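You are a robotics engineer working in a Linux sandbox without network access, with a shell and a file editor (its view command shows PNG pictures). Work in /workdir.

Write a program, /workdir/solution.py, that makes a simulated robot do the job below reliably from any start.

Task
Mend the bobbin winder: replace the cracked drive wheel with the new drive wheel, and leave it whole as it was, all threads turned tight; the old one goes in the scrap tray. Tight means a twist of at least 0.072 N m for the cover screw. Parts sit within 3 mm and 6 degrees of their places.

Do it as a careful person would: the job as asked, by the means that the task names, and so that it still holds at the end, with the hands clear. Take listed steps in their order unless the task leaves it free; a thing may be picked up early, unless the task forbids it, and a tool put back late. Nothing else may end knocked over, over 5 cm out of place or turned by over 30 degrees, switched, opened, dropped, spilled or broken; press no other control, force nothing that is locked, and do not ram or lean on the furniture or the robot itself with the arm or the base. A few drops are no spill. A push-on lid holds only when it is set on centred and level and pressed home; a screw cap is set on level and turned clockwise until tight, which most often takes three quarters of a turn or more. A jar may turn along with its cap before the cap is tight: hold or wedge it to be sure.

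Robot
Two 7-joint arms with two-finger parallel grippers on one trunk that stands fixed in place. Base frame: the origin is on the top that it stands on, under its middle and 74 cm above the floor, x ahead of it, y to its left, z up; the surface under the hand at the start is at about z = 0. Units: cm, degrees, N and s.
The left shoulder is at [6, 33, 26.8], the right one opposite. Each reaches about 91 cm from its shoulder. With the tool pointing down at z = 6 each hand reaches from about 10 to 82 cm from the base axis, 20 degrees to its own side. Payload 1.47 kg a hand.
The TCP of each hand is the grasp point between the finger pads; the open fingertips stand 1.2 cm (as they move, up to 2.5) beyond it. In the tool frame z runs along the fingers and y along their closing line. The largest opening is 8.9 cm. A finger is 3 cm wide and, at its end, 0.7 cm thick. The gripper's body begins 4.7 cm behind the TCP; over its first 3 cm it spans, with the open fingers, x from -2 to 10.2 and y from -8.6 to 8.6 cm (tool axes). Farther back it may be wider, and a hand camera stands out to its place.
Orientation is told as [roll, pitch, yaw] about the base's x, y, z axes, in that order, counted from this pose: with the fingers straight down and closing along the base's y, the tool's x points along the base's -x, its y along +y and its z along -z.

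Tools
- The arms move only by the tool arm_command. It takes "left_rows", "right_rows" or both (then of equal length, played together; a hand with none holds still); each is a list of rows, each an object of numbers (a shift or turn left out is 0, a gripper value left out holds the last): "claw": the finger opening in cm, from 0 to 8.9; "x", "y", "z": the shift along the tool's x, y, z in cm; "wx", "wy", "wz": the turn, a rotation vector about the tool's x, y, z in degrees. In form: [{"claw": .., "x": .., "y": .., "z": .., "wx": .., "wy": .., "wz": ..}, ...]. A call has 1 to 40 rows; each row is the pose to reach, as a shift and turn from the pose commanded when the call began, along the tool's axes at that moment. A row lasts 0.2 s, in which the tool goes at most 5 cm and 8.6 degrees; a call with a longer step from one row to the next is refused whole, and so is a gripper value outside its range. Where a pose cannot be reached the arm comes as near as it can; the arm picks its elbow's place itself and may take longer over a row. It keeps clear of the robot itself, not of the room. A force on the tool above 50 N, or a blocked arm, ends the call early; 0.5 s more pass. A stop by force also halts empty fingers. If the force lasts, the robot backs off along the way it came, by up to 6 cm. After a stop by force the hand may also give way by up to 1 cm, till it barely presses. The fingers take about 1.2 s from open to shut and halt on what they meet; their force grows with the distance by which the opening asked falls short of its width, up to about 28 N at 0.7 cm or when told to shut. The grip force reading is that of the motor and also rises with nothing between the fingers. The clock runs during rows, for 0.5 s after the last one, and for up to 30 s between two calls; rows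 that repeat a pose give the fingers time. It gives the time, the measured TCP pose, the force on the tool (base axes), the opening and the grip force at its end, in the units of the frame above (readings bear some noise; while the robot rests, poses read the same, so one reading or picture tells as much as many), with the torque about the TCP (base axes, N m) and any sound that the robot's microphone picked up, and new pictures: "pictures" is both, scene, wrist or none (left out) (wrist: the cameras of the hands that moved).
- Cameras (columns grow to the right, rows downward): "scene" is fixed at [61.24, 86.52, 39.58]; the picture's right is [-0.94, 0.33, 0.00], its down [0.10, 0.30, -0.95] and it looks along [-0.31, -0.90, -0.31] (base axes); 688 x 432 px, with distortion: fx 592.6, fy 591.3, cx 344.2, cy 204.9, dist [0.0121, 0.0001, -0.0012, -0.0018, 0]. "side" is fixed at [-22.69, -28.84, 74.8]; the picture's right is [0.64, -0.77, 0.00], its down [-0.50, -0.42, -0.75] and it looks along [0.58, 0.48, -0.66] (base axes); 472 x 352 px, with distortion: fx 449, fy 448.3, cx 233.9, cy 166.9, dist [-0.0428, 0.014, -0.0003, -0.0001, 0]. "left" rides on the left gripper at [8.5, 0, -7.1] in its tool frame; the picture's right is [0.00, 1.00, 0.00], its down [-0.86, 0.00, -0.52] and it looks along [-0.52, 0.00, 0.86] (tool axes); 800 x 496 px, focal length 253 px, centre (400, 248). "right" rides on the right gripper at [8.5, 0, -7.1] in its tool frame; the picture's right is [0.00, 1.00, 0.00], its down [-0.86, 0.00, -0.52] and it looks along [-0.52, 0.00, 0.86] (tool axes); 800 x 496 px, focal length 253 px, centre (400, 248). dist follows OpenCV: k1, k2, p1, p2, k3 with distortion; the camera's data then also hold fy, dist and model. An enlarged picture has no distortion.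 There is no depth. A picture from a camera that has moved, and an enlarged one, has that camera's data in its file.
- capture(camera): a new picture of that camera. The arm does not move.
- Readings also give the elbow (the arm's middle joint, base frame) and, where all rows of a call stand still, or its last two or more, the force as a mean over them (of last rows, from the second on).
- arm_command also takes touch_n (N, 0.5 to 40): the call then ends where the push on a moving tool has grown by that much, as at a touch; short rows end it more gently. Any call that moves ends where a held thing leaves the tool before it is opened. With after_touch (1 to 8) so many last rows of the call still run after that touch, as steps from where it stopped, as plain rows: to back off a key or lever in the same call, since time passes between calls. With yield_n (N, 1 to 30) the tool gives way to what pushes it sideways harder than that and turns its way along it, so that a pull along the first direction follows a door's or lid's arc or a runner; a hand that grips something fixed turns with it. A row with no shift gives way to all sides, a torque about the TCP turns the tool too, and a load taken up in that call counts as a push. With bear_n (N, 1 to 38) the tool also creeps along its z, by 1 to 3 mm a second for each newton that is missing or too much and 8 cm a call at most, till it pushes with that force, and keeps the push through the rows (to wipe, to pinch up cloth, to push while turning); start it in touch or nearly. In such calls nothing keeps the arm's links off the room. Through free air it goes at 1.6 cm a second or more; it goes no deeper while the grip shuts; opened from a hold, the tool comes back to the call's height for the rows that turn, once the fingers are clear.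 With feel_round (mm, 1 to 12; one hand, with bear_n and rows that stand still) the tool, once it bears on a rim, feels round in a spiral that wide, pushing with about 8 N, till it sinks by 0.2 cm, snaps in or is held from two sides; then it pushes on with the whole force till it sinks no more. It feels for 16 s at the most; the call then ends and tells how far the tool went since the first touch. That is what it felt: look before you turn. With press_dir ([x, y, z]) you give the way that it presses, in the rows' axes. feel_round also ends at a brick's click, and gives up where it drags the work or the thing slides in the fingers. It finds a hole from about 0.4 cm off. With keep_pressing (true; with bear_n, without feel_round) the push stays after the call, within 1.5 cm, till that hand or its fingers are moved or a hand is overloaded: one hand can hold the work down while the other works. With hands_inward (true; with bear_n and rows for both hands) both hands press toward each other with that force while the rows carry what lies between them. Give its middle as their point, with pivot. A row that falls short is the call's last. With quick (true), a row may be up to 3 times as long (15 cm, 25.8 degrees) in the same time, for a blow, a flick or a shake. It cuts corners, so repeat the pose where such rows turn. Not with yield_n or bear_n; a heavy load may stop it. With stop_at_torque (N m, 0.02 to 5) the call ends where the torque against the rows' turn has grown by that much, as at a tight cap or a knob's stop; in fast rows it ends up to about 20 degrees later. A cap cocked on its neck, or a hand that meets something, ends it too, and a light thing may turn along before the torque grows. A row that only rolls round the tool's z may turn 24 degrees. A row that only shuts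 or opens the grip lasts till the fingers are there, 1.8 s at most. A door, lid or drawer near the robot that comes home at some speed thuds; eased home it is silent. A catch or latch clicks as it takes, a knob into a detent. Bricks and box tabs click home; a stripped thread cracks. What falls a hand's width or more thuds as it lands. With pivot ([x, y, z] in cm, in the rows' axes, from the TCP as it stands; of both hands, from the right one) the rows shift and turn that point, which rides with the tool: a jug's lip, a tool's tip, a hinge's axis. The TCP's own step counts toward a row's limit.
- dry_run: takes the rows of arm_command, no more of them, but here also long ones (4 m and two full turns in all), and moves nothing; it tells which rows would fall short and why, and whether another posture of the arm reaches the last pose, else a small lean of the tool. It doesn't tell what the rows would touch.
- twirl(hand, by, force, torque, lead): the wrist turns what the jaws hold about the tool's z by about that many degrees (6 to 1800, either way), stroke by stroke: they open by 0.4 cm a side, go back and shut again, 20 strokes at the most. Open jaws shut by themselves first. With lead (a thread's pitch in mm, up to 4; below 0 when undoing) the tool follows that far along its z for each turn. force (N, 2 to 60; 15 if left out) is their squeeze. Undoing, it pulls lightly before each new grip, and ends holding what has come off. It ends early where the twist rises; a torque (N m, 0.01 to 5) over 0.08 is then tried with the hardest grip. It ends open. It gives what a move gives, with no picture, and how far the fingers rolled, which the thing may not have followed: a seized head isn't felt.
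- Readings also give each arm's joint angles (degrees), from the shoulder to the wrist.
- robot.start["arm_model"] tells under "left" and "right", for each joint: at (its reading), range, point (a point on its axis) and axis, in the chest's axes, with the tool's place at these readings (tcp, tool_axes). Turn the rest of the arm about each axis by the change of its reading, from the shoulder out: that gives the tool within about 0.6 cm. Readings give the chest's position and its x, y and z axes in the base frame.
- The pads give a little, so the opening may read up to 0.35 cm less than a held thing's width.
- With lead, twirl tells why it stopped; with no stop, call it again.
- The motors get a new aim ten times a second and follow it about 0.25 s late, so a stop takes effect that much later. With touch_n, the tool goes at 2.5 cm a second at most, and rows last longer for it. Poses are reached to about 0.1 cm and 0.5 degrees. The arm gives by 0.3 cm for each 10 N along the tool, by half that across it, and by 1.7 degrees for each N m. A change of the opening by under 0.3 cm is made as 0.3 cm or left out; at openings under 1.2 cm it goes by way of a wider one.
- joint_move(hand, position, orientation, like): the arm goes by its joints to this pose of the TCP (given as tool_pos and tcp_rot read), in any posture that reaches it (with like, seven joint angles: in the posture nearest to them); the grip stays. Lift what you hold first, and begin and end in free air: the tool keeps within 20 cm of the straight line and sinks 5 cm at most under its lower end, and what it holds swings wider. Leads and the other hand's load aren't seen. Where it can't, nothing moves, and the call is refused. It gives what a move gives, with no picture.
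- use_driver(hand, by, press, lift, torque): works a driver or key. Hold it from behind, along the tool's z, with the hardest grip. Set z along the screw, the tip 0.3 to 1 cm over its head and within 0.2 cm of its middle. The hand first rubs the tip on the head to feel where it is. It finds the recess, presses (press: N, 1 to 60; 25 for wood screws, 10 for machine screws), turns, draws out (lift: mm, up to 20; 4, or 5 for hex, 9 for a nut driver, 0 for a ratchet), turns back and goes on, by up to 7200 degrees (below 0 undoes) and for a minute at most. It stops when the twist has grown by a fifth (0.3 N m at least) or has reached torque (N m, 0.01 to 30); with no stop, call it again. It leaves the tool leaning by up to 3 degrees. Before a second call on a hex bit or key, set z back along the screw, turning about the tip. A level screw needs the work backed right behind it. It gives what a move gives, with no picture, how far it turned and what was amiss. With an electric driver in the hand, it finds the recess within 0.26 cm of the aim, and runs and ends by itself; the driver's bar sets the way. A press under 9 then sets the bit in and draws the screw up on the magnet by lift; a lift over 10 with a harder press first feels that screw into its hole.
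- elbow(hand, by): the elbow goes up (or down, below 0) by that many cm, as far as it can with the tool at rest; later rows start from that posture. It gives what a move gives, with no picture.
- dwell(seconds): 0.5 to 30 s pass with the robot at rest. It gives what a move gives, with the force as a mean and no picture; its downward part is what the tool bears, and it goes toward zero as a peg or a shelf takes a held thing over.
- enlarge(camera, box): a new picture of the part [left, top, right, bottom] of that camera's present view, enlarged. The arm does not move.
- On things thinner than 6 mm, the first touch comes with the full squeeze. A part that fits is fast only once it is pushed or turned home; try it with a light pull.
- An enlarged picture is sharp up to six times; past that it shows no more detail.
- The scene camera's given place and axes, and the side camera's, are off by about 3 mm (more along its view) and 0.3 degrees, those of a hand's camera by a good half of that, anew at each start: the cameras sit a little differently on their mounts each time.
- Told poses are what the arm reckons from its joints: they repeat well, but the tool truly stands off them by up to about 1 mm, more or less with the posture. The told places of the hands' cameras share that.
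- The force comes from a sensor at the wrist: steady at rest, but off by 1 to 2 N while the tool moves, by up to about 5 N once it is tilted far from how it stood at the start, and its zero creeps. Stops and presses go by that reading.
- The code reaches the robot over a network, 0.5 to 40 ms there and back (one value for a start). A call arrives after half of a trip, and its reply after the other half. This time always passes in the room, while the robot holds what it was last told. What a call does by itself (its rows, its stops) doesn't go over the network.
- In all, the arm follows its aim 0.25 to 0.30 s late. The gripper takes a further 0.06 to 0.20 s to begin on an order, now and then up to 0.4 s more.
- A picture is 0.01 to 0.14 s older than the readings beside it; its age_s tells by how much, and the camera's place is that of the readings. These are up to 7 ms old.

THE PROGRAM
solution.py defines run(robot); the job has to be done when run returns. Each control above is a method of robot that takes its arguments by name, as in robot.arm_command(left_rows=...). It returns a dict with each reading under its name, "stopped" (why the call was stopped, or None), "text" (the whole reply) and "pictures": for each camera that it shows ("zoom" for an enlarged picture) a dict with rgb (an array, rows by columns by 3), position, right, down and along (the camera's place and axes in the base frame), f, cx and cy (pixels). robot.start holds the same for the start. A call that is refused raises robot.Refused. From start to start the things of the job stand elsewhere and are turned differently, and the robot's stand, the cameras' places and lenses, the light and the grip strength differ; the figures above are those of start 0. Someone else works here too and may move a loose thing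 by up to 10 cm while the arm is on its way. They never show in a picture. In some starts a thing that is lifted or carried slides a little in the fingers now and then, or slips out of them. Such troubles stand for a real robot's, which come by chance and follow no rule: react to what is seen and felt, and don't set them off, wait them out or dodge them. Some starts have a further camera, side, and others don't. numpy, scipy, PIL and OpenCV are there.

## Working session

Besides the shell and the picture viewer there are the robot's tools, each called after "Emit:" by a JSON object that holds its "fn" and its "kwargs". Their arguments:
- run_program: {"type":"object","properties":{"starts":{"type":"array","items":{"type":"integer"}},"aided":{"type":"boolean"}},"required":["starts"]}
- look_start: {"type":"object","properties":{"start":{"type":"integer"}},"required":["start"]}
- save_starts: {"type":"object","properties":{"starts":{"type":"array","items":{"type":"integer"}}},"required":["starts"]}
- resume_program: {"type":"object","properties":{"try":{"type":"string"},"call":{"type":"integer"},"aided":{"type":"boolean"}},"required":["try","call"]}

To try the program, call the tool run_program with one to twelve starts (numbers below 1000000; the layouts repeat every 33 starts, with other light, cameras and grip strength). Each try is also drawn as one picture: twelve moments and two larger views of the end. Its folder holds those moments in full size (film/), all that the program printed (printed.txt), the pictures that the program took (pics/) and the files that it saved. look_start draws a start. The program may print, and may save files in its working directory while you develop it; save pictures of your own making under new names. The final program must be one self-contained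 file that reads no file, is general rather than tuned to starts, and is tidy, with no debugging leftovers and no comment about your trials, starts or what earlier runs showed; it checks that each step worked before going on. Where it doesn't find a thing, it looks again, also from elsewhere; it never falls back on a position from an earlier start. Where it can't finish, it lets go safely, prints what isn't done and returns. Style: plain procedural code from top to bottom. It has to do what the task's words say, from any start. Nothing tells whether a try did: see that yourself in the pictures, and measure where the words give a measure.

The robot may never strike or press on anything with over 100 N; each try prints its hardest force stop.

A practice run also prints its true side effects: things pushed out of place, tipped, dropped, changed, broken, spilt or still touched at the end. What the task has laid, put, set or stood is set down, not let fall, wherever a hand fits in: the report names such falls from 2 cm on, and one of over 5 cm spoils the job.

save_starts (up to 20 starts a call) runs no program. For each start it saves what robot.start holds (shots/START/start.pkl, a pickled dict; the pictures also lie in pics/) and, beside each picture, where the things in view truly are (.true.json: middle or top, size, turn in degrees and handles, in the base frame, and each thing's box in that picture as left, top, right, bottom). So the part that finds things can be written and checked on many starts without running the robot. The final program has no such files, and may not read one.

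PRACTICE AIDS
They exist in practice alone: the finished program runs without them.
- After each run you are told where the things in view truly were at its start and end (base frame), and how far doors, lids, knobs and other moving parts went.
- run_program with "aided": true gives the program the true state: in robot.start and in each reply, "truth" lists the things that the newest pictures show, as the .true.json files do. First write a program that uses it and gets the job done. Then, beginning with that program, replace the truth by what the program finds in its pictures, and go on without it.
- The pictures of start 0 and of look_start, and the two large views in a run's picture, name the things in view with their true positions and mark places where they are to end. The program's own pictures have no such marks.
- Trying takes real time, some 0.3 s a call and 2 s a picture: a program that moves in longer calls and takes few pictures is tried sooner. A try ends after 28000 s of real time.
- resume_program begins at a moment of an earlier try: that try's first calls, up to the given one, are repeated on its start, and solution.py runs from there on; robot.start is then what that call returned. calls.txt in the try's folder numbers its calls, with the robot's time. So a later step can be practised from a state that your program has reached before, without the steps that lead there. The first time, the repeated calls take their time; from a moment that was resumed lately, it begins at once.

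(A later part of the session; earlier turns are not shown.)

```bash
cd /workdir && ls && cat build.sh && wc -l src/*.py && cat src/p4.py
```

```text
__pycache__
build.sh
cal1.py
cal2.py
cal3.py
cal4.py
cal5.py
cal6.py
cal7.py
cal8.py
camchk.py
cc.py
col.py
crop.py
dev.py
e1.py
e2.py
ed.py
ex0.py
exp.py
exp1.py
exp2.py
exp3.py
exp4.py
exp5.py
exp6.py
exp6h.py
exp7.py
exp8.py
exp8b.py
exp8h.py
exp9.py
fnd.py
fs.sh
lay.py
lg.sh
lib0.py
mont.py
mot.py
off.py
off2.py
offs.py
pics
pk.py
posts.py
posts2.py
posts3.py
rec.py
rs.sh
runs
sc.py
shots
solution.py
src
src_028
src_034
src_044
src_048
src_057
st.sh
start0
survey.py
survey.txt
survey2.py
sv.py
t1.py
t2.py
t3.py
tcal.py
tmp.py
tr.sh
tsurvey.py
v
vis.py
x1.py
x2.py
x3.py
x4.py
x5.py
x6.py
x7.py
#!/bin/bash
# ./build.sh [dev [extra python]]
cd /workdir; cat src/p1.py src/p2.py src/p3.py src/p4.py > solution.py
if [ -n "$1" ]; then cat dev.py >> solution.py; echo "$2" >> solution.py; fi
python3 -m py_compile solution.py && wc -l solution.py
  335 src/p1.py
  270 src/p2.py
  280 src/p3.py
  895 src/p4.py
 1780 total
# ---------------------------------------------------------------- looking

def wide_view(hand='right'):
    call('capture', camera=hand)
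    return dict(now['pictures'][hand], hand=hand, fingers=fingers(*tool_pose()))


def zoom(points, margin):
    """An enlarged picture of these points and what is round them, from the right hand's camera."""
    eye, axes = compose(tool_pose(), (LENS_PLACE, LENS_AXES))
    points = np.vstack([points + margin * side * axis for axis in axes.T[:2] for side in (-1, 1)])
    size = np.array([800, 496])
    pixels = np.clip(project(dict(eye=eye, axes=axes, f=253.0, middle=size / 2), points), 0, size)
    low, high = pixels.min(0), pixels.max(0)
    half = size / 2 * max(1 / 5, *(high - low) / size)
    middle = np.clip((low + high) / 2, half, size - half)
    call('enlarge', camera='right', box=np.round(np.r_[middle - half, middle + half]).astype(int).tolist())
    return dict(now['pictures']['zoom'], hand='right', fingers=fingers(*tool_pose()))


def close_up(names, margin=0.8):
    return zoom(outlines([name for name in names if name != 'body'], tool_pose()[0])[0], margin)


def slacks_of(name):
    """How far a thing, and each part on it, may be off the pose that is noted for it."""
    level = (0.4, 0.4, 0.02, 0, 0, 3 * (name in ('winder', 'stand', 'cover')))
    slacks = {name: level if tilt_of(pose_of(name)[1]) < 2 else (0.4, 0.4, 0.04, 2, 2, 5)}
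    for part in family(name)[1:]:
        lean = 2 * (part == 'driver')
        loose = (0.04, 0.04, 0.2 if part in SCREWS else 0.03, lean, lean, 0.5 * (part == 'cover'))
        slacks[part] = FIXED if part == 'body' else loose
    return slacks


def best_fit(picture, slacks, starts, enough=GOOD_MATCH):
    """Fit from one first shift after another, until the edges match well. Returns the share and the changes."""
    best = -1.0, None
    for start in starts:
        changes, shares = fit([picture], slacks, np.array(start, float))
        if shares['all'] > best[0]:
            best = shares['all'], changes
        if best[0] > enough:
            break
    return best


def measure(name, **looser):
    """Measure a thing and the parts on it, if it is about where it is thought to be."""
    slacks = dict(slacks_of(name), **looser)
    share, changes = best_fit(close_up(slacks), slacks, NUDGES)
    if share > FAIR_MATCH:
        adopt(changes)
    return share > FAIR_MATCH


def spot(name, pictures, middle, reach):
    """Find a thing by its colours, near the middle."""
    score, pose = max((search([picture], name, middle, reach) for picture in pictures), key=lambda hit: hit[0])
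    if score > 0.2:
        attach(name, 'table', pose)
    return score > 0.2


def recognise_screw(name, at):
    """Look for a screw's silhouette. One that points away from the camera may be standing on its head."""
    picture = zoom(at + 0.6 * UP, 2.0)
    score, (middle, axes) = search([picture], 'lying screw', at, 1.0, at[2])
    away = abs(wrap(heading(axes[:, 0]) - heading(middle - picture['position']))) < 15
    if score > FAIR_MATCH and away and (name in lost or tilt_of(pose_of(name)[1]) > 120):
        attach(name, 'table', (middle - 0.58 * axes[:, 0], DOWN))
    elif score > FAIR_MATCH:
        attach(name, 'table', resting(name, middle, axes @ turn(RESTS[name][0])))
    return score > FAIR_MATCH


def recognise(name, at):
    """Look closely whether a thing lies about this place, in any of the ways that it can."""
    def guess(axes):
        attach(name, 'table', resting(name, at, axes))
        shift, score = best_shift(picture, name, grid(ROUND, width / 2, width / 20).reshape(-1, 3), blur=length / 32)
        return score, pose_of(name)[0] + shift, axes
    if name in SCREWS:
        return recognise_screw(name, at)
    (_, width, length), before, found = np.sort(size_of(name)), where[name], []
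    picture = zoom(at + 0.6 * UP, 0.9 * length)
    for rest in RESTS[name]:
        yaws = range(0, 180, 8) if name == 'cover' else range(0, 360, 8) if rest[1] % 180 else [0]
        for _, *pose in sorted((guess(spin(yaw) @ turn(rest)) for yaw in yaws), key=lambda hit: -hit[0])[:2]:
            for slack, doubt in (((0.02, 0, 0), 0.0), ((0.3, 6, 6), 0.1)):      # lying flat, or propped on something
                attach(name, 'table', pose)
                changes, shares = fit([picture], {name: (0.5, 0.5, *slack, 6)}, ZERO, np.geomspace(width / 8, 0.04, 6))
                adopt(changes)
                points = outlines([name], tool_pose()[0])[0]
                if (shares['all'] - doubt > GOOD_MATCH and np.linalg.norm(changes[name][:3]) < length / 4
                        and visible([], points, camera(picture)).mean() > 0.8 and points[:, 2].min() > at[2] - 0.25):
                    found.append((shares['all'] - doubt + shares['count'] / 600, where[name]))
    _, where[name] = max(found + [(0, before)], key=lambda hit: hit[0])
    return bool(found)


def find(name, reach):
    """Look for a thing from where the hand is."""
    if name not in RESTS:
        return spot(name, [wide_view()], pose_of(name)[0], reach)
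    if not any(recognise(name, at) for at in strays(wide_view(), name)[:6]):
        return False
    lost.discard(name)
    if span(pose_of(name)[0], pose_of('winder')[0]) < 0.4:
        attach(name, 'winder')
    return True


def locate(name):
    """Measure a thing from where the hand is, or else look around for it."""
    at, axes = pose_of(name)
    if is_lying(name):
        return recognise(name, at - resting(name, ZERO, axes)[0]) or find(name, 16)
    if name == 'stand' and in_hand() and slant() < -45:     # out of a level hand's sight, but bolted down
        return True
    if name in SHAPE and measure(name):
        return True
    return find(name, 16) and (name not in SHAPE or measure(name))


def lookout(azimuth, out, roll=0.0, height=40.0, hand='right'):
    return BASE[hand] + spin(azimuth)[:, 0] * out + height * UP, attitude(azimuth + 180 + roll, 12)


def hunt(name):
    """Look for a thing from high up: first around its last place, then all over the table."""
    at = pose_of(name)[0]
    azimuth, out = heading(at - BASE['right']), np.clip(span(at, BASE['right']), 26, 60)
    nearby = [(azimuth, out, roll, 28) for roll in (0, -80, 80)]
    for view in nearby + LOOKOUTS:
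        if route('right', lookout(*view)):
            travel([lookout(*view)], claw=None if in_hand() else 8.8)
            if find(name, 25 if view in nearby else 60):
                return True
    return False


def is_known(name):
    """Whether it is known where a thing is, after looking for it if it was lost."""
    return name not in lost or find(name, 16) or hunt(name)


def approach(target, goal, options, opening, rise, back=0.0):
    """Choose how to get at the target, go over it and measure it. Returns the chosen option."""
    for _ in range(5):
        option = choose(options(), goal, opening, target, rise)
        before, (at, axes) = pose_of(target)[0], drawn_back(goal(*option), rise)
        arm = at + back * spin(yaw_of(axes))[:, 0] - before
        travel(((before + spin(angle) @ arm, spin(angle) @ axes) for angle in (0, 45, -45, 90, -90, 135, -135)),
               claw=None if in_hand() else opening)
        if not locate(target):
            if not hunt(target):
                raise Mishap(f'the {target} is nowhere to be seen')
        elif span(before, pose_of(target)[0]) < 1.2 and has_room(goal(*option), opening, target):
            return option
    raise Mishap(f'cannot get a good look at the {target}')


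def check_hold():
    """Measure how the held thing sits in the fingers."""
    name = in_hand()
    picture, yaw = close_up([name], 2.0 if name == 'driver' else 1.0), 1.5 * (name == 'cover' or slant() < -45)
    depth = BULK[name][0][2] - GRIP[name][1]
    shifts = [(x, 0, z) for x in (0, 0.4, -0.4) for z in (0, -0.3, 0.3, -0.6, 0.6, 1.0, 1.4, 1.9, 2.5) if z < depth]
    share, changes = best_fit(picture, {name: (0.6, 0.15, 1.5, 0.7, 6, yaw)}, shifts, 0.88)
    if name != 'driver':
        firm = best_fit(picture, {name: (0.2, 0.15, 0.03, 0.7, 1.5, yaw)}, [ZERO])
        share, changes = firm if firm[0] > share - 0.06 else (share, changes)
    if share < (GOOD_MATCH if name == 'driver' else FAIR_MATCH):
        raise Mishap(f'cannot see how the {name} sits in the fingers')
    adopt(changes)


def hangs(name):
    """Whether a screw hangs in its hole in the cover: by sight, or in doubt by touch. If it is gone, it is lost."""
    where[name] = HUNG[name]
    top, picture = pose_of(name)[0], close_up([name])
    shift, _ = best_shift(picture, name, grid(ROUND, 1.2, 0.03).reshape(-1, 3))
    attach(name, 'cover', (top + shift, LEVEL))
    if fit([picture], {name: (0.1, 0.1, 0.05, 3, 3, 0)})[1]['all'] < GOOD_MATCH:
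        travel([(top + (fingertip(0) + 1.2) * UP, aim['right'][1])], claw=0)
        if abs(feel_head() - top[2]) > 0.22:
            lose(name)
    return name not in lost


def survey():
    """Find everything on the table, and move the left hand out of the way."""
    for hand in BASE:
        aim[hand] = tool_pose(hand)
        move(raised(aim[hand], max(0, 34 - aim[hand][0][2])), hand)
    azimuth = max(-42, heading(aim['left'][0] - BASE['left']))
    travel((lookout(azimuth, out, hand='left') for out in (32, 36, 28)), 'left')
    views[:] = [wide_view('left')]
    wanted = ['winder', 'tray', 'stand', 'new wheel']
    for view in LOOKOUTS:
        if wanted and route('right', lookout(*view)):
            travel([lookout(*view)])
            views.append(wide_view())
            wanted = [name for name in wanted if not spot(name, views[-2:], (28, -10), 50)]
    if wanted:
        raise Mishap('cannot see the ' + ' or the '.join(wanted))
    find_leaflet()
    where['driver'] = 'stand', SEAT['driver'] * UP, LEVEL
    where['body'] = 'winder', ZERO, LEVEL
    for name in ('old wheel', 'cover', 'collar', 'bobbin'):
        where[name] = 'winder', SEAT[name] * UP, LEVEL
    for name, x in SCREWS.items():
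        where[name] = 'winder', np.array([x, 0, HEAD_TIGHT]), LEVEL
    rest_left()


def find_leaflet():
    """Find the leaflet; the wall runs close behind it, along the table like the screwdriver's stand."""
    first = [dict(now['robot'].start['pictures'][hand], hand=hand) for hand in BASE]
    score, (at, axes) = search(views + first, 'leaflet', (30, -10), 50)
    if score < 0.15:
        raise Mishap('cannot see where the leaflet stands')
    attach('leaflet', 'table', (at, axes))
    along = spin(square_to('stand', heading(axes[:, 0])))
    corners = [at + axes @ [x, 19.3, 0] for x in (-21, 21)]
    attach('wall', 'table', (max(corners, key=lambda corner: corner @ along[:, 1]), along))


def rest_left():
    """Take the left hand to where it is least in the way."""
    def crowding(pose):
        return sum(max(0, 33 - span(pose[0], pose_of(name)[0])) for name in ('winder', 'tray', 'new wheel'))
    rests = [lookout(azimuth, out, 0, 42, 'left') for out in (44, 37, 30) for azimuth in range(-50, 61, 10)]
    travel(sorted((pose for pose in rests if has_room(pose, 12, 'winder')), key=crowding), 'left', 0)


def calibrate():
    """Learn how the right camera sits on its mount, by looking at the winder from three sides."""
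    def goal(yaw, lean):
        return at_height(pose_of('winder')[0], 18), attitude(yaw, lean)
    middle, _ = approach('winder', goal, lambda: stances(pose_of('winder')[0]), 8.8, 0)
    pictures = [close_up(family('winder'))]
    for side in (1, -1):
        travel(goal(middle + side * angle, 0) for angle in (115, 90, 60, 30, 0))
        pictures.append(close_up(family('winder')))
    fit_mount(pictures)


def fit_mount(pictures):
    """Shift the camera so that these pictures agree on the winder's place, then refine by all their edges."""
    slacks, starts = slacks_of('winder'), sorted(grid(ROUND, 1.0, 0.5).reshape(-1, 3), key=np.linalg.norm)
    seen = np.array([best_fit(picture, slacks, starts, 0.8)[1]['winder'][:3] for picture in pictures])
    axes = np.array([camera(picture)['axes'] for picture in pictures])
    shift = np.linalg.lstsq(np.vstack(axes - axes.mean(0)), np.hstack(seen.mean(0) - seen), rcond=0.2)[0]
    adopt({'mount': np.r_[shift, ZERO], 'winder': np.r_[(seen + axes @ shift).mean(0) * (1, 1, 0), ZERO]})
    changes, shares = fit(pictures, dict(slacks, mount=np.full(6, 0.2)))
    if shares['all'] < GOOD_MATCH:
        raise Mishap('the winder does not look the same from all sides')
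    adopt(changes)


# ---------------------------------------------------------------- taking and putting

def upright(axes):
    """The lean of these axes, without their yaw."""
    return axes @ spin(-heading(axes[:, 0]))


def yaws_on(name, *angles):
    """Yaws of the hand at these angles to a thing's length, either way round."""
    return [heading(pose_of(name)[1][:, 0]) + half + angle for half in (0, 180) for angle in angles]


def square_to(name, yaw):
    return min(yaws_on(name, 0), key=lambda other: abs(wrap(other - yaw)))


def opening_for(name):
    return GRIP[name][2] + is_lying(name) * (3 * ('wheel' in name) + 0.6 * (name in SCREWS))


def grasp_options(name):
    """The stances in which a thing can be gripped. A lying one is best taken with the camera toward its top."""
    support, (at, axes) = where[name][0], pose_of(name)
    if name == 'cover' and abs(axes[2, 0]) < 0.7:
        return stances(at, (0,), yaws_on(name, 0), 180 if support == 'table' else 165)
    if is_lying(name):
        askew = (180, 0, 90, -90, 150, -150, 30, -30)[:8 if size_of(name).max() < 5 else 2]
        return stances(at) if tilt_of(axes) > 165 else [(heading(axes[:, 2]) + angle, 0) for angle in askew]
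    if support == 'stand':
        return stances(at, (0,), yaws_on(name, 0, 90))
    if support == 'winder':
        return stances(at, (0,), yaws_on(support, 0, -25, 25)) if 'wheel' in name else stances(at)
    return stances(at, (0, -12, 12)) + stances(at, (-22, 22, -27, -32, -40), range(0, 360, 8))


def grasp_pose(name, yaw, lean=0.0):
    """Where the tool has to be to grip a thing. A lying one is gripped near its top, or else on the camera's side."""
< truncated lines 393-640 >
...,), yaws)

    def goal(yaw, _):
        return carry_pose(at_height(pose_of(support)[0], SEAT[name]), square_to(support, yaw) if name == 'cover' else yaw)
    entry = top - SEAT[name]
    back = {'cover': 9, 'new wheel': 2.5}.get(name, -0.1 * slant())
    option = approach(support, goal, options, GRIP[name][2], entry + 4, back)
    travel([raised(goal(*option), entry + 2.5)])
    check_hold()
    move(raised(goal(*option), entry + 1))
    slack = {'collar': 1.0, 'driver': 1.0, 'cover': 0.7}.get(name, 0.35)
    make_reachable(raised(goal(*option), -0.5))
    if name == 'cover':
        lower_cover(goal(*option))
    else:
        feel_in(goal(*option), slack)
    at = pose_of(name)[0]
    if at[2] - SEAT[name] > slack:
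        raise Mishap(f'the {name} does not go down to its seat')
    let_go(name, support, (at_height(pose_of(support)[0], at[2] if name == 'collar' else SEAT[name]),
                           pose_of(support)[1]))
    del twisted[name]
    if name == 'cover':
        for part, x in SCREWS.items():
            where[part] = 'winder', np.array([x, 0, HEAD_FREE]), LEVEL
            unwound[part] = THREAD


# ---------------------------------------------------------------- the collar

def way_to_hold(at, yaw):
    """Poses of the leaning left hand, from beside the cover till its shut fingers are on its top at this place."""
    tool = attitude(yaw, -45)
    hold = at_height(at, pose_of('cover')[0][2] + 2.9) - tool @ [1.5, 0, fingertip(0)]
    return [(hold + spin(yaw) @ [-back, 0, up], tool) for back, up in ((8, 5), (4, 3.5), (0, 1.5), (0, 0))]


def pull_plans(name):
    """Ways for the left hand to hold the cover down that leave the right hand room to pull a part off it.

    Each is the left hand's way, the right hand's stance, and where the right hand waits meanwhile.
    """
    at, support = pose_of(name)[0], where[name][0]
    angles = {'collar': (28, -28, 152, -152), 'first screw': (170, -170), 'second screw': (10, -10)}[name]
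    holds = [(heading(pose_of('cover')[1][:, 0]) + angle + veer + 180, veer)
             for angle in angles for veer in (0, -20, 20, -40, 40, -55, 55)]

    def effort(hold):
        yaw, veer = hold
        return abs(abs(roll_at('left', at, yaw)) - 135) + 0.5 * abs(roll_at('right', at, yaw + 180)) + 1.2 * abs(veer)
    for yaw, veer in sorted(holds, key=effort):
        way = way_to_hold(at - 4.3 * spin(yaw - veer)[:, 0], yaw)
        left = all(has_room(pose, 0, support) for pose in way) and route('left', way[0], way[1:])
        for stance in stances(at, (0,), yaw + np.arange(140, 221, 10)) if left else ():
            pose = grasp_pose(name, *stance)
            left_tips = (carried(hand_points(0)[0], way[3:]) - pose[0]) @ pose[1]
            right = (box_distance(left_tips, ROUND, (1.5, 3.3)).min() > 0.45 and has_room(pose, 4.8, support)
                     and route('right', raised(pose, 10), [pose]))
            if right and reachable(('left', left + way[1:]), ('right', right + [pose])):
                yield way, stance, aim['right']
            elif right and reachable(('right', right), ('left', left + way[1:]), ('right', [pose])):
                yield way, stance, right[-1]


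def pull(name):
    """Pull the collar off the spindle, or a wedged screw out of the cover, while the left hand holds the cover down."""
    def goal(yaw, lean):
        return grasp_pose(name, yaw, lean)
    support, opening, height = where[name][0], GRIP[name][2], pose_of(name)[0][2]
    if now['mishaps']:
        approach(support, goal, lambda: grasp_options(name), opening, 8.0)
    azimuth = heading(pose_of(name)[0] - BASE['right'])
    travel(lookout(azimuth - aside, 36, 0, 28) for aside in (60, 45, 30))
    way, stance, waiting = pick(pull_plans(name), f'the left hand cannot get at the {support} to hold it down')
    travel([waiting], claw=opening)
    travel(way[:1], 'left')
    try:
        if play('left', steps(aim['left'], way[1:3])):
            raise Mishap(f'the left hand was stopped on its way to the {support}')
        if not press('left', 30) or np.linalg.norm(tool_pose('left')[0] - way[3][0]) > 0.8:
            raise Mishap('the left hand does not bear on the cover')
        grip(name, goal(*approach(support, goal, lambda: [stance], opening, 10.0)))
        move(raised(aim['right'], 3.8), shift=0.25)
        if pose_of(name)[0][2] < height + 2.5:
            raise Mishap(f'the {name} does not come off')
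        move(raised(aim['right'], 6))
    finally:
        move(raised(tool_pose('left'), 2.0), 'left')
        play('left', steps(aim['left'], way[1::-1]))
    travel([waiting])
    rest_left()


def press_collar():
    """Press the collar home with the fingertips."""
    def goal(yaw, lean):
        return at_height(pose_of('winder')[0], pose_of('collar')[0][2] + 0.89 + fingertip(1.2)), attitude(yaw, lean)
    option = approach('winder', goal, lambda: stances(pose_of('winder')[0]), 1.3, 6.0)
    move(raised(goal(*option), 0.8))
    press('right', 39)
    move(raised(goal(*option), 6.0), claw=4.8)
    where['collar'] = 'winder', SEAT['collar'] * UP, LEVEL
    if not measure('winder', collar=(0.01, 0.01, 0.4, 0, 0, 0)) or where['collar'][1][2] > SEAT['collar'] + 0.15:
        raise Mishap('the collar is not home')


# ---------------------------------------------------------------- the screws

def turning(goal, first, last, rise=0.0):
    """Poses that turn the hand about a screw from one yaw to another, and rise by so much on the way."""
    shares = np.linspace(0, 1, int(abs(last - first) / 23) + 2)[1:]
    return [raised(goal(first + share * (last - first), 0), share * rise) for share in shares]


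def roll(poses, claw=None):
    """Set the fingers, if an opening is given, and then turn the hand through these poses."""
    stopped = play('right', [aim['right']] * (claw is not None) + steps(aim['right'], poses, 6, 25), claw, quick=True)
    if stopped and SLIPPED not in stopped:
        raise Mishap('the hand was stopped while it turned a screw')


def go_over(name, goal):
    """Bring the hand over a screw, with its wrist free to turn either way. Returns its yaw."""
    def options():
        at = pose_of(name)[0]
        return sorted(stances(at), key=lambda stance: abs(roll_at('right', at, stance[0])))
    yaw, _ = approach('winder', goal, options, GRIP[in_hand() or name][2], 3.5)
    call('elbow', hand='right', by=30)
    return yaw


def feel_head():
    """Touch the screw under the hand with shut fingers, and draw back. Returns the fingertips' height on it."""
    set_claw(0)
    move(raised(aim['right'], -1.7), shift=0.1, touch_n=3)
    height = tool_pose()[0][2] - fingertip(0)
    move(raised(aim['right'], 3.0))
    return height


def spin_screw(name, target):
    """Turn a screw with the fingertips, stroke after stroke, until it is unwound by the target angle."""
    width, _, opening = GRIP[name]
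    way, shift = 1 if target > 0 else -1, np.zeros(3)

    def goal(yaw, _):
        return at_height(pose_of(name)[0], COVER_TOP + fingertip(opening)) + shift, attitude(yaw)
    yaw = middle = go_over(name, goal)
    move(raised(goal(yaw, 0), 1.3))
    move(raised(goal(yaw, 0), -0.4), shift=0.15, touch_n=3)
    shift[2] = aim['right'][0][2] - 0.02 - goal(yaw, 0)[0][2]
    if abs(shift[2]) > 0.25:
        raise Mishap(f'the fingers do not get down round the {name}')
    first, last = (yaw + side * next((by for by in (120, 90, 60, 30)
                                      if reachable(('right', turning(goal, yaw, yaw + side * (by + 10))))), 0)
                   for side in (-way, way))
    for _ in range(40):
        end = yaw + way * np.clip(way * (target - unwound[name]), 0, way * (last - yaw))
        for poses, claw in (([], 0), (turning(goal, yaw, end, PITCH * (end - yaw) / 360), None)):
            roll(poses, claw)
            held = abs(now['right_width'] - width) < 0.2
            shift[:2] += held * (tool_pose()[0] - goal(yaw, 0)[0])[:2]
        end = (yaw + end) / 2 + wrap(yaw_of(tool_pose()[1]) - (yaw + end) / 2)
        unwound[name] += (end - yaw) * (1 if held else 0.5)
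        if way * (target - unwound[name]) < 20:
            break
        roll([raised(pose, 0.2) for pose in turning(goal, end, first)] + [goal(first, 0)], opening)
        yaw = first
    roll([raised(pose, 0.2) for pose in turning(goal, end, middle)] + [raised(goal(middle, 0), 1.5)], opening)
    top = COVER_TOP + feel_head() - goal(yaw, 0)[0][2] + fingertip(opening)
    is_up = top > (HEAD_TIGHT + HEAD_FREE) / 2
    where[name] = 'winder', np.array([SCREWS[name], 0, HEAD_FREE if is_up else HEAD_TIGHT]), LEVEL
    if top < HEAD_TIGHT - 0.25:
        raise Mishap(f'the {name} is not in its hole')
    if is_up != (way > 0):
        unwound[name] = 0 if way > 0 else THREAD
        raise Mishap(f'the {name} does not turn with the fingers')


def drive(name, angle):
    """Turn a screw with the screwdriver by this angle at most, or in till it is tight. Returns the last twist."""
    def goal(yaw, _):
        return carry_pose(pose_of(name)[0], yaw)

    def twist():
        return now['right_wrist_torque'][2] - twist_at_rest

    def turn_by(by):
        roll([raised(goal(heading(pose_of('driver')[1][:, 0]) + by, 0), -RECESS - PRESS)])
    yaw = go_over(name, goal)
    check_hold()
    travel([raised(goal(yaw - angle / 4, 0), 1.2)])
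    twist_at_rest = now['right_wrist_torque'][2]
    move(raised(goal(yaw - angle / 4, 0), -RECESS - PRESS), shift=0.2, touch_n=4)
    if pose_of('driver')[0][2] > pose_of(name)[0][2] + 0.25:
        raise Mishap(f'the screwdriver does not get down to the {name}')
    turned = 0
    while turned < abs(angle) and twist() < TIGHT:
        by = 4 if twist() > 0.06 else 10
        turn_by(by * np.sign(angle))
        turned += by
    reached = twist()
    for _ in range(10):
        if abs(twist()) > 0.035:    # a twisted tip sticks in the screw
            turn_by(3 * np.sign(twist()))
    if move(raised(aim['right'], 0.5), shift=0.15) or move(raised(aim['right'], 3.5), shift=0.3, touch_n=6):
        raise Mishap(f'the screwdriver sticks in the {name}')
    return reached


def undo(name):
    """Turn a screw out of its thread, and leave it standing in the cover. A stiff one needs the screwdriver first."""
    if now['mishaps'] and not unwound[name]:
        get('driver')
        drive(name, 160)
        get(None)
    spin_screw(name, THREAD + 120)


def run_in(name):
    spin_screw(name, -60)


def tighten(name):
    if drive(name, -160) < TIGHT:
        raise Mishap(f'the {name} is not tight yet')


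# ---------------------------------------------------------------- the job

def is_beside_cover(name):
    at = compose(inverse(pose_of('cover')), pose_of(name))[0]
    return is_lying(name) and box_distance(at, *BULK['cover'][0][:2]) < 3


def get(name):
    """Have this thing upright in the hand, or nothing. First put right whatever stands in the way of that."""
    for _ in range(16):
        if in_hand() and (in_hand() != name or abs(slant()) > 8):
            put_away()
        if now.pop('stuck', None) == 'cover':
            for part in SCREWS:
                unwound[part] -= 360
                attempt(None, undo, part)
        if in_hand() == name:
            return
        fallen = [part for part in SCREWS if where[part][0] == 'table']
        if fallen and is_known(fallen[0]) and not is_beside_cover(fallen[0]):
            take(fallen[0])
        elif fallen:        # the cover may hide it, or stand in the way
            take('cover')
            if in_hand():
                park('cover', 12)
        elif name == 'collar' and where[name][0] == 'winder':
            pull(name)
        else:
            take(name)
    raise Mishap(f'cannot get a good hold of the {name}')


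def put_away():
    name = in_hand()
    if name not in (*SCREWS, 'driver') or not -110 < slant() < 25:
        park(name)
    elif name in SCREWS:
        hang(name)
    else:
        seat(name)


def recover():
    """After a mishap: get the right hand clear, and take a fresh hold of what it has."""
    name = in_hand()
    if not name:
        set_claw(min(8.8, now['right_width'] + 3))
    move(raised(aim['right'], np.clip(25 - aim['right'][0][2], 0, 5)), touch_n=10)
    call('elbow', hand='right', by=30)
    if name and name != 'driver':
        park(name)
    if 'body' in where and aim['left'][0][2] < 30:
        travel(lookout(azimuth, 36, 0, 28) for azimuth in (0, -20, 20, -40))
        rest_left()


def attempt(thing, action, part=None):
    """Take a thing and do something with it; after a mishap, try again."""
    for count in range(TRIES):
        now['mishaps'] = count
        try:
            get(thing)
            return action(*filter(None, [part or thing]))
        except Mishap as mishap:
            if count == TRIES - 1:
                raise
            print(f'Trying again: {mishap}.')
            try:
                recover()
            except Mishap as another:
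                print(f'Also, {another}.')


def give_up():
    """Put down what the right hand holds, and take the hand clear."""
    for put in (seat, park) if in_hand() == 'driver' else (park, park):
        try:
            if in_hand():
                put(in_hand())
        except Mishap as mishap:
            print(f'Also, {mishap}.')
    if in_hand():
        move(raised(aim['right'], -pose_of(in_hand())[0][2]), shift=0.5, touch_n=4)
        attach(in_hand(), 'table')
    set_claw(min(8.8, now['right_width'] + 2))
    move(raised(aim['right'], 8.0), touch_n=10)


STEPS = [
    ('find the things', None, survey),
    ('measure the winder', None, calibrate),
    ('take the bobbin off', 'bobbin', park),
    ('pull the collar off', 'collar', park),
    ('undo the first screw', None, undo, 'first screw'),
    ('undo the second screw', None, undo, 'second screw'),
    ('take the cover off', 'cover', park),
    ('lay the cracked wheel in the scrap tray', 'old wheel', scrap),
    ('fit the new wheel', 'new wheel', seat),
    ('put the cover on', 'cover', seat),
    ('run the first screw in', None, run_in, 'first screw'),
    ('run the second screw in', None, run_in, 'second screw'),
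    ('tighten the first screw', 'driver', tighten, 'first screw'),
    ('tighten the second screw', 'driver', tighten, 'second screw'),
    ('put the screwdriver back', 'driver', seat),
    ('put the collar on', 'collar', seat),
    ('press the collar home', None, press_collar),
    ('put the bobbin on', 'bobbin', seat),
]


def run(robot):
    now.update(robot.start, robot=robot)
    for k, (_, *step) in enumerate(STEPS):
        try:
            attempt(*step)
        except Mishap as mishap:
            give_up()
            print(f'Stopped: {mishap}. Not done:', '; '.join(later[0] for later in STEPS[k:]) + '.')
            return
    move(raised(aim['right'], 8.0))
    print('The bobbin winder is mended.')
```

```bash
cd /workdir && sed -n 268,560p src/p4.py
```

```text
def yaws_on(name, *angles):
    """Yaws of the hand at these angles to a thing's length, either way round."""
    return [heading(pose_of(name)[1][:, 0]) + half + angle for half in (0, 180) for angle in angles]


def square_to(name, yaw):
    return min(yaws_on(name, 0), key=lambda other: abs(wrap(other - yaw)))


def opening_for(name):
    return GRIP[name][2] + is_lying(name) * (3 * ('wheel' in name) + 0.6 * (name in SCREWS))


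def grasp_options(name):
    """The stances in which a thing can be gripped. A lying one is best taken with the camera toward its top."""
    support, (at, axes) = where[name][0], pose_of(name)
    if name == 'cover' and abs(axes[2, 0]) < 0.7:
        return stances(at, (0,), yaws_on(name, 0), 180 if support == 'table' else 165)
    if is_lying(name):
        askew = (180, 0, 90, -90, 150, -150, 30, -30)[:8 if size_of(name).max() < 5 else 2]
        return stances(at) if tilt_of(axes) > 165 else [(heading(axes[:, 2]) + angle, 0) for angle in askew]
    if support == 'stand':
        return stances(at, (0,), yaws_on(name, 0, 90))
    if support == 'winder':
        return stances(at, (0,), yaws_on(support, 0, -25, 25)) if 'wheel' in name else stances(at)
    return stances(at, (0, -12, 12)) + stances(at, (-22, 22, -27, -32, -40), range(0, 360, 8))


def grasp_pose(name, yaw, lean=0.0):
    """Where the tool has to be to grip a thing. A lying one is gripped near its top, or else on the camera's side."""
    at, axes = pose_of(name)
    if name == 'cover' or is_lying(name):
        yaw = min((option[0] for option in grasp_options(name)), key=lambda other: abs(wrap(other - yaw)))
    if is_lying(name):
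        low, high = bounds(name, spin(-yaw) @ axes)
        length, width, _ = high - low
        along, across, _ = (spin(-yaw) @ axes)[:, 2]
        aside = 1.05 * length if name in SCREWS and abs(across) < 0.25 else max(0, length / 2 - 2.6)
        way = 1 if along > 0.5 else -1
        tips = at_height((low + high) / 2, max(low[2] + 0.1, high[2] - 3))
        return at + spin(yaw) @ (tips + (way * aside, 0, fingertip(width))), attitude(yaw)
    width, height, _ = GRIP[name]
    tool = upright(axes) @ attitude(yaw, lean)
    point = np.array([-0.7 * np.sign(lean), 0, fingertip(width)])
    return at + axes[:, 2] * (height + 0.8 * abs(np.sin(np.radians(lean)))) - tool @ point, tool


def carry_pose(at, yaw):
    """The tool's pose that brings the held thing upright to this place."""
    return compose((at, spin(yaw)), inverse(where[in_hand()][1:]))


def put_pose(place, yaw, lean):
    """The tool's pose in which the held thing, or else a finger beside it, comes down on this place."""
    (_, offset, axes), tool = where[in_hand()], attitude(yaw, lean)
    at = resting(in_hand(), place, tool @ axes)[0] - tool @ offset
    return at_height(at, max(at[2], place[2] - min(hand_points(now['held width'])[0] @ tool[2]))), tool


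def grip(name, pose):
    """Come down round a thing from above and take hold of it."""
    at, axes = pose_of(name)
    width = size_of(name, pose[1].T @ axes)[1] if is_lying(name) else GRIP[name][0]
    over = at[2] + bounds(name, axes)[1][2] + 0.6 + fingertip(width) - pose[0][2]
    travel([drawn_back(pose, over + 2.5)], claw=opening_for(name))
    make_reachable(pose)
    if not move(drawn_back(pose, over)):
        move(pose, shift=0.5, touch_n=5)
    if aim['right'][0][2] > pose[0][2] + 0.3:
        raise Mishap(f'the fingers do not get down round the {name}')
    set_claw(0)
    now['held width'] = now['right_width']
    if now['held width'] < 0.3:
        lose(name)
    is_askew = abs(axes[:, 2] @ pose[1][:, 1]) > 0.25
    if name in lost or abs(now['held width'] - width) > 0.25 + (0.7 if is_askew else 0.08) * width:
        raise Mishap(f'the fingers did not close on the {name}')
    twist = yaw_of(axes.T @ tool_pose()[1])
    twisted[name] = twisted.get(name, 0) + twist
    attach(name, 'hand', (at, axes if name == 'cover' and is_lying(name) else axes @ spin(twist)))


def let_go(name, support, pose):
    """Open the fingers, draw them off, and look whether the thing has stayed where it was put."""
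    attach(name, support, pose)
    set_claw(max(GRIP[name][2], now['held width'] + 1.1))
    move(raised(aim['right'], BULK[name][0][2] - GRIP[name][1] + 4.5))
    if tilt_of(pose[1]) > 0.1 and support == 'table':
        lose(name)
    elif best_fit(close_up([name]), {name: (0.4, 0.4, 0.2, 2, 2, 3 * (name == 'cover'))}, NUDGES)[0] < FAIR_MATCH:
        raise Mishap(f'the {name} has not stayed where it was put')


def drag(name):
    """Draw a thing that cannot be gripped into the open, with the shut fingers pressed on its top."""
    def top():
        at, axes = pose_of(name)
        return at + at_height(middle_of(name, axes), bounds(name, axes)[1][2])

    def goal(yaw, lean, sideways):
        tool = spin(yaw) @ turn([sideways, lean, 0]) @ DOWN
        return top() - tool @ [-np.clip(0.9 * lean, -1.3, 1.3), -0.5 * np.sign(sideways), fingertip(0)], tool

    def options():
        return [(*stance, sideways) for sideways in (0, -15, 15, -28, 28)
                for stance in stances(top(), (0, -22) if sideways else (0, -1, 1, -22, 22), range(0, 360, 30))]

    def worth(way):
        points = outlines([name], tool_pose()[0])[0][::4]
        gaps = room(points + np.linspace(0.1, 1, 10)[:, None, None] * way, family(name)).min(1)
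        return min(gaps[-1], span(top() + way, BASE['right']) - 18, 6) + 10 * min(*gaps, 0.3) - span(way, ZERO) / 10
    pose = goal(*approach(name, goal, options, 0, 6.0))
    travel([raised(pose, 1.2)])
    move(raised(pose, -0.6), shift=0.2, touch_n=4)
    ways = [length * spin(angle)[:, 0] for length in (5, 10, 15) for angle in range(0, 360, 10)]
    for way in sorted(ways, key=worth, reverse=True):
        line = steps(aim['right'], [(aim['right'][0] + way - 0.35 * UP, pose[1])], 2.5)
        if all(has_room(raised(pose, 0.4), 0, name) for pose in line) and reachable(('right', line)):
            move(raised(aim['right'], -0.15))
            move(line[-1], shift=0.4, touch_n=15)
            break
    move(raised(aim['right'], 6))
    lose(name)


def take(name):
    """Pick a thing up from wherever it is, unless something else turns out to be needed first."""
    def goal(yaw, lean):
        return grasp_pose(name, yaw, lean)
    if not is_known(name):
        raise Mishap(f'the {name} is nowhere to be seen')
    support = where[name][0]
    target = support if support in ('winder', 'stand') else name
    try:
        option = approach(target, goal, lambda: grasp_options(name), opening_for(name),
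                          8.0 if size_of(name).max() > 4 else 6.5)
    except Cramped:
        if target != name:
            raise
        return drag(name)
    if target == 'cover' and not is_lying(name) and not all([hangs(part) for part in family(name)[1:]]):
        return
    pose, grasp = pose_of(name), goal(*option)
    grip(name, grasp)
    clear = {'winder': SPINDLE_TIP, 'stand': STAND_TOP}.get(support, pose[0][2] + 1.0) + 1.2
    if move(drawn_back(aim['right'], 8.0) if option[1] else raised(aim['right'], clear - pose[0][2]), shift=0.5, touch_n=12):
        now['stuck'] = name
        move(grasp)
        let_go(name, support, pose)
        raise Mishap(f'the {name} does not come free')
    if name == 'cover':
        where.update(HUNG)
        lost.difference_update(SCREWS)


def set_down(name, pose, support, floor):
    travel([raised(pose, 2.2)])
    make_reachable(raised(pose, -0.3))
    move(raised(pose, -0.5), shift=0.25, touch_n=3)
    at, axes = pose_of(name)
    askew = tilt_of(axes) > 5 and support == 'table'
    let_go(name, support, (at, axes) if askew else (at_height(at, floor), spin(heading(axes[:, 0]))))


def park(name, away=0.0):
    """Set the held thing down on a free part of the table, as nearly upright as the hand can lean.

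    One that cannot stand is laid down. One that lies the wrong way round in the fingers is turned for a better grip.
    """
    wanted = -slant() if slant() < 45 else 0
    if name in (*SCREWS, 'driver'):
        wanted = 0 if 45 < abs(slant()) < 135 else 90
    leans = sorted({min(wanted, most) for most in (90, 78, 70, 64, 56)}, reverse=True)
    spots = [at for at in free_spots(max(2.2, 0.55 * size_of(name).max())) if span(at, pose_of(name)[0]) >= away]
    options = [(at, yaw, lean) for lean in leans for at in spots for yaw, _ in stances(at)[:6]]
    option = choose(options, put_pose, GRIP[name][2], name, 5.0)
    set_down(name, put_pose(*option), 'table', 0.0)


def scrap(name):
    """Lay the held thing in the middle of the scrap tray."""
    def goal(yaw, lean):
        return put_pose(at_height(pose_of('tray')[0], TRAY_FLOOR), yaw, lean)
    option = approach('tray', goal, lambda: stances(pose_of('tray')[0], (0, -12, 12, -22, 22)), GRIP[name][2], 14.0)
    set_down(name, goal(*option), 'tray', TRAY_FLOOR)


def feel_in(goal, slack):
    """Lower the held thing to within the slack of its goal; where it catches, feel round for the way on."""
    for _ in range(3):
        move((at_height(aim['right'][0], goal[0][2] - 0.3), goal[1]), shift=0.2, touch_n=4)
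        if tool_pose()[0][2] > goal[0][2] + slack:
            play('right', [aim['right']] * 4, bear_n=9, feel_round=3, press_dir=(-goal[1][2]).tolist())
        if tool_pose()[0][2] < goal[0][2] + slack:
            return


def hang(name):
    """Put the held screw back into its hole in the cover, feeling for the hole with its tip."""
    def goal(yaw, _):
        at, axes = pose_of('cover')
        return carry_pose(at + axes @ [SCREWS[name], 0, COVER_TOP - SEAT['cover'] + SCREW_LENGTH - 0.7], yaw)
    option = approach('cover', goal, lambda: stances(pose_of('cover')[0]), GRIP[name][2], 6.0, -0.08 * slant())
    travel([raised(goal(*option), 2.0)])
    check_hold()
    at, axes = goal(*option)
    for aside in sorted(grid(ROUND, 0.3, 0.15).reshape(-1, 3), key=np.linalg.norm)[:21]:
        play('right', [(at_height(aim['right'][0], at[2] + 1.3), axes), (at + aside + 1.3 * UP, axes)])
        move((at + aside, axes), shift=0.1, touch_n=3)
        if tool_pose()[0][2] < at[2] + 0.3:
            return let_go(name, 'cover', compose(pose_of('cover'), HUNG[name][1:]))
    raise Mishap(f'the {name} does not go into its hole')


def screws_to_posts():
    """Look at the held cover over the winder.

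    Gives for each screw the way from its hole to its post, how far its head is off the hole, and how clearly it shows.
    """
    slacks = {'winder': (0.2, 0.2, 0.1, 0.5, 0.5, 1), 'body': FIXED, 'cover': (0.1, 0.05, 0.03, 0.3, 0.7, 0.5)}
    share, changes = best_fit(close_up(['cover']), slacks, 0.4 * np.array(NUDGES), 0.9)
    if share < FAIR_MATCH:
        raise Mishap('cannot see how the cover lies over the winder')
    at, axes = pose_of('winder', changes)
    posts = [at + axes @ [x, 0, POST_TOP] for x in SCREWS.values()]
    found = []
    for name in SCREWS:
        head, axes = pose_of(name, changes)
        way = min((post - head + SCREW_LENGTH * axes[:, 2] for post in posts), key=np.linalg.norm)
        found.append((way, *best_shift(close_up([name]), name, grid(ROUND, 0.36, 0.015).reshape(-1, 3), changes)))
    adopt({'winder': changes['winder'] * (1, 1, 0, 0, 0, 1)})
    return map(np.array, zip(*found))


def screws_enter(clearness):
    """Creep down with the cover for as long as both screws are seen to stay upright. Returns whether they got in."""
    for _ in range(8):
        move(raised(aim['right'], -0.12), shift=0.04)
        ways, offs, after = screws_to_posts()
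        if max(map(span, ways, offs)) > 0.27 or np.any(after - 1 < 0.72 * (clearness - 1)):
            return False
        if ways[:, 2].min() > 0.27:
            return True
    return False


def lower_cover(goal):
    """Line up the cover's screws with their posts, let them enter, and set the cover down."""
    if move(raised(goal, 1.15), shift=0.2, touch_n=4) and aim['right'][0][2] > goal[0][2] + 1.6:
        raise Mishap('the cover catches on its way down')
    width = now['right_width']
    for count in range(20):
        if abs(now['right_width'] - width) > 0.05 or span(aim['right'][0], goal[0]) > 0.6:
            break
        ways, offs, clearness = screws_to_posts()
        way = (ways - 0.3 * offs).mean(0)
        line = pose_of('first screw')[0] - pose_of('second screw')[0]
        swing = wrap(heading(line + ways[0] - ways[1]) - heading(line))
        over = aim['right'][0] + way + 0.18 * UP, spin(swing * (abs(swing) > 0.3)) @ aim['right'][1]
        lined_up = span(way, ZERO) < 0.04 + 0.004 * count and abs(swing) < 0.5 + 0.04 * count and way[2] > -0.35
        if lined_up and screws_enter(clearness):
            pose = at_height(aim['right'][0], goal[0][2]), aim['right'][1]
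            move(raised(pose, 0.25), shift=0.03)
            move(raised(pose, -0.3), shift=0.1, touch_n=7)
            return
        play('right', [raised(aim['right'], 0.4)] + [raised(over, z) for z in (0.5, 0.5, 0.3, 0.15, 0)])
    raise Mishap('the screws do not enter their posts')


def seat(name):
    """Put the held part onto the spindle, or the screwdriver into its stand."""
    support, top = ('stand', STAND_TOP) if name == 'driver' else ('winder', SPINDLE_TIP)

    def options():
        yaws = yaws_on(support, *((0, -25, 25) if name == 'new wheel' else range(0, 180, 20)))
        if name in ('cover', 'driver') and slant() > -45:     # the same way round as before, if that can be done
            yaws = yaws_on(support, twisted[name])[:1 if now['mishaps'] < 3 else 2]
        return stances(pose_of(support)[0], (0,), yaws)

    def goal(yaw, _):
        return carry_pose(at_height(pose_of(support)[0], SEAT[name]), square_to(support, yaw) if name == 'cover' else yaw)
    entry = top - SEAT[name]
    back = {'cover': 9, 'new wheel': 2.5}.get(name, -0.1 * slant())
    option = approach(support, goal, options, GRIP[name][2], entry + 4, back)
    travel([raised(goal(*option), entry + 2.5)])
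    check_hold()
    move(raised(goal(*option), entry + 1))
    slack = {'collar': 1.0, 'driver': 1.0, 'cover': 0.7}.get(name, 0.35)
    make_reachable(raised(goal(*option), -0.5))
    if name == 'cover':
        lower_cover(goal(*option))
```

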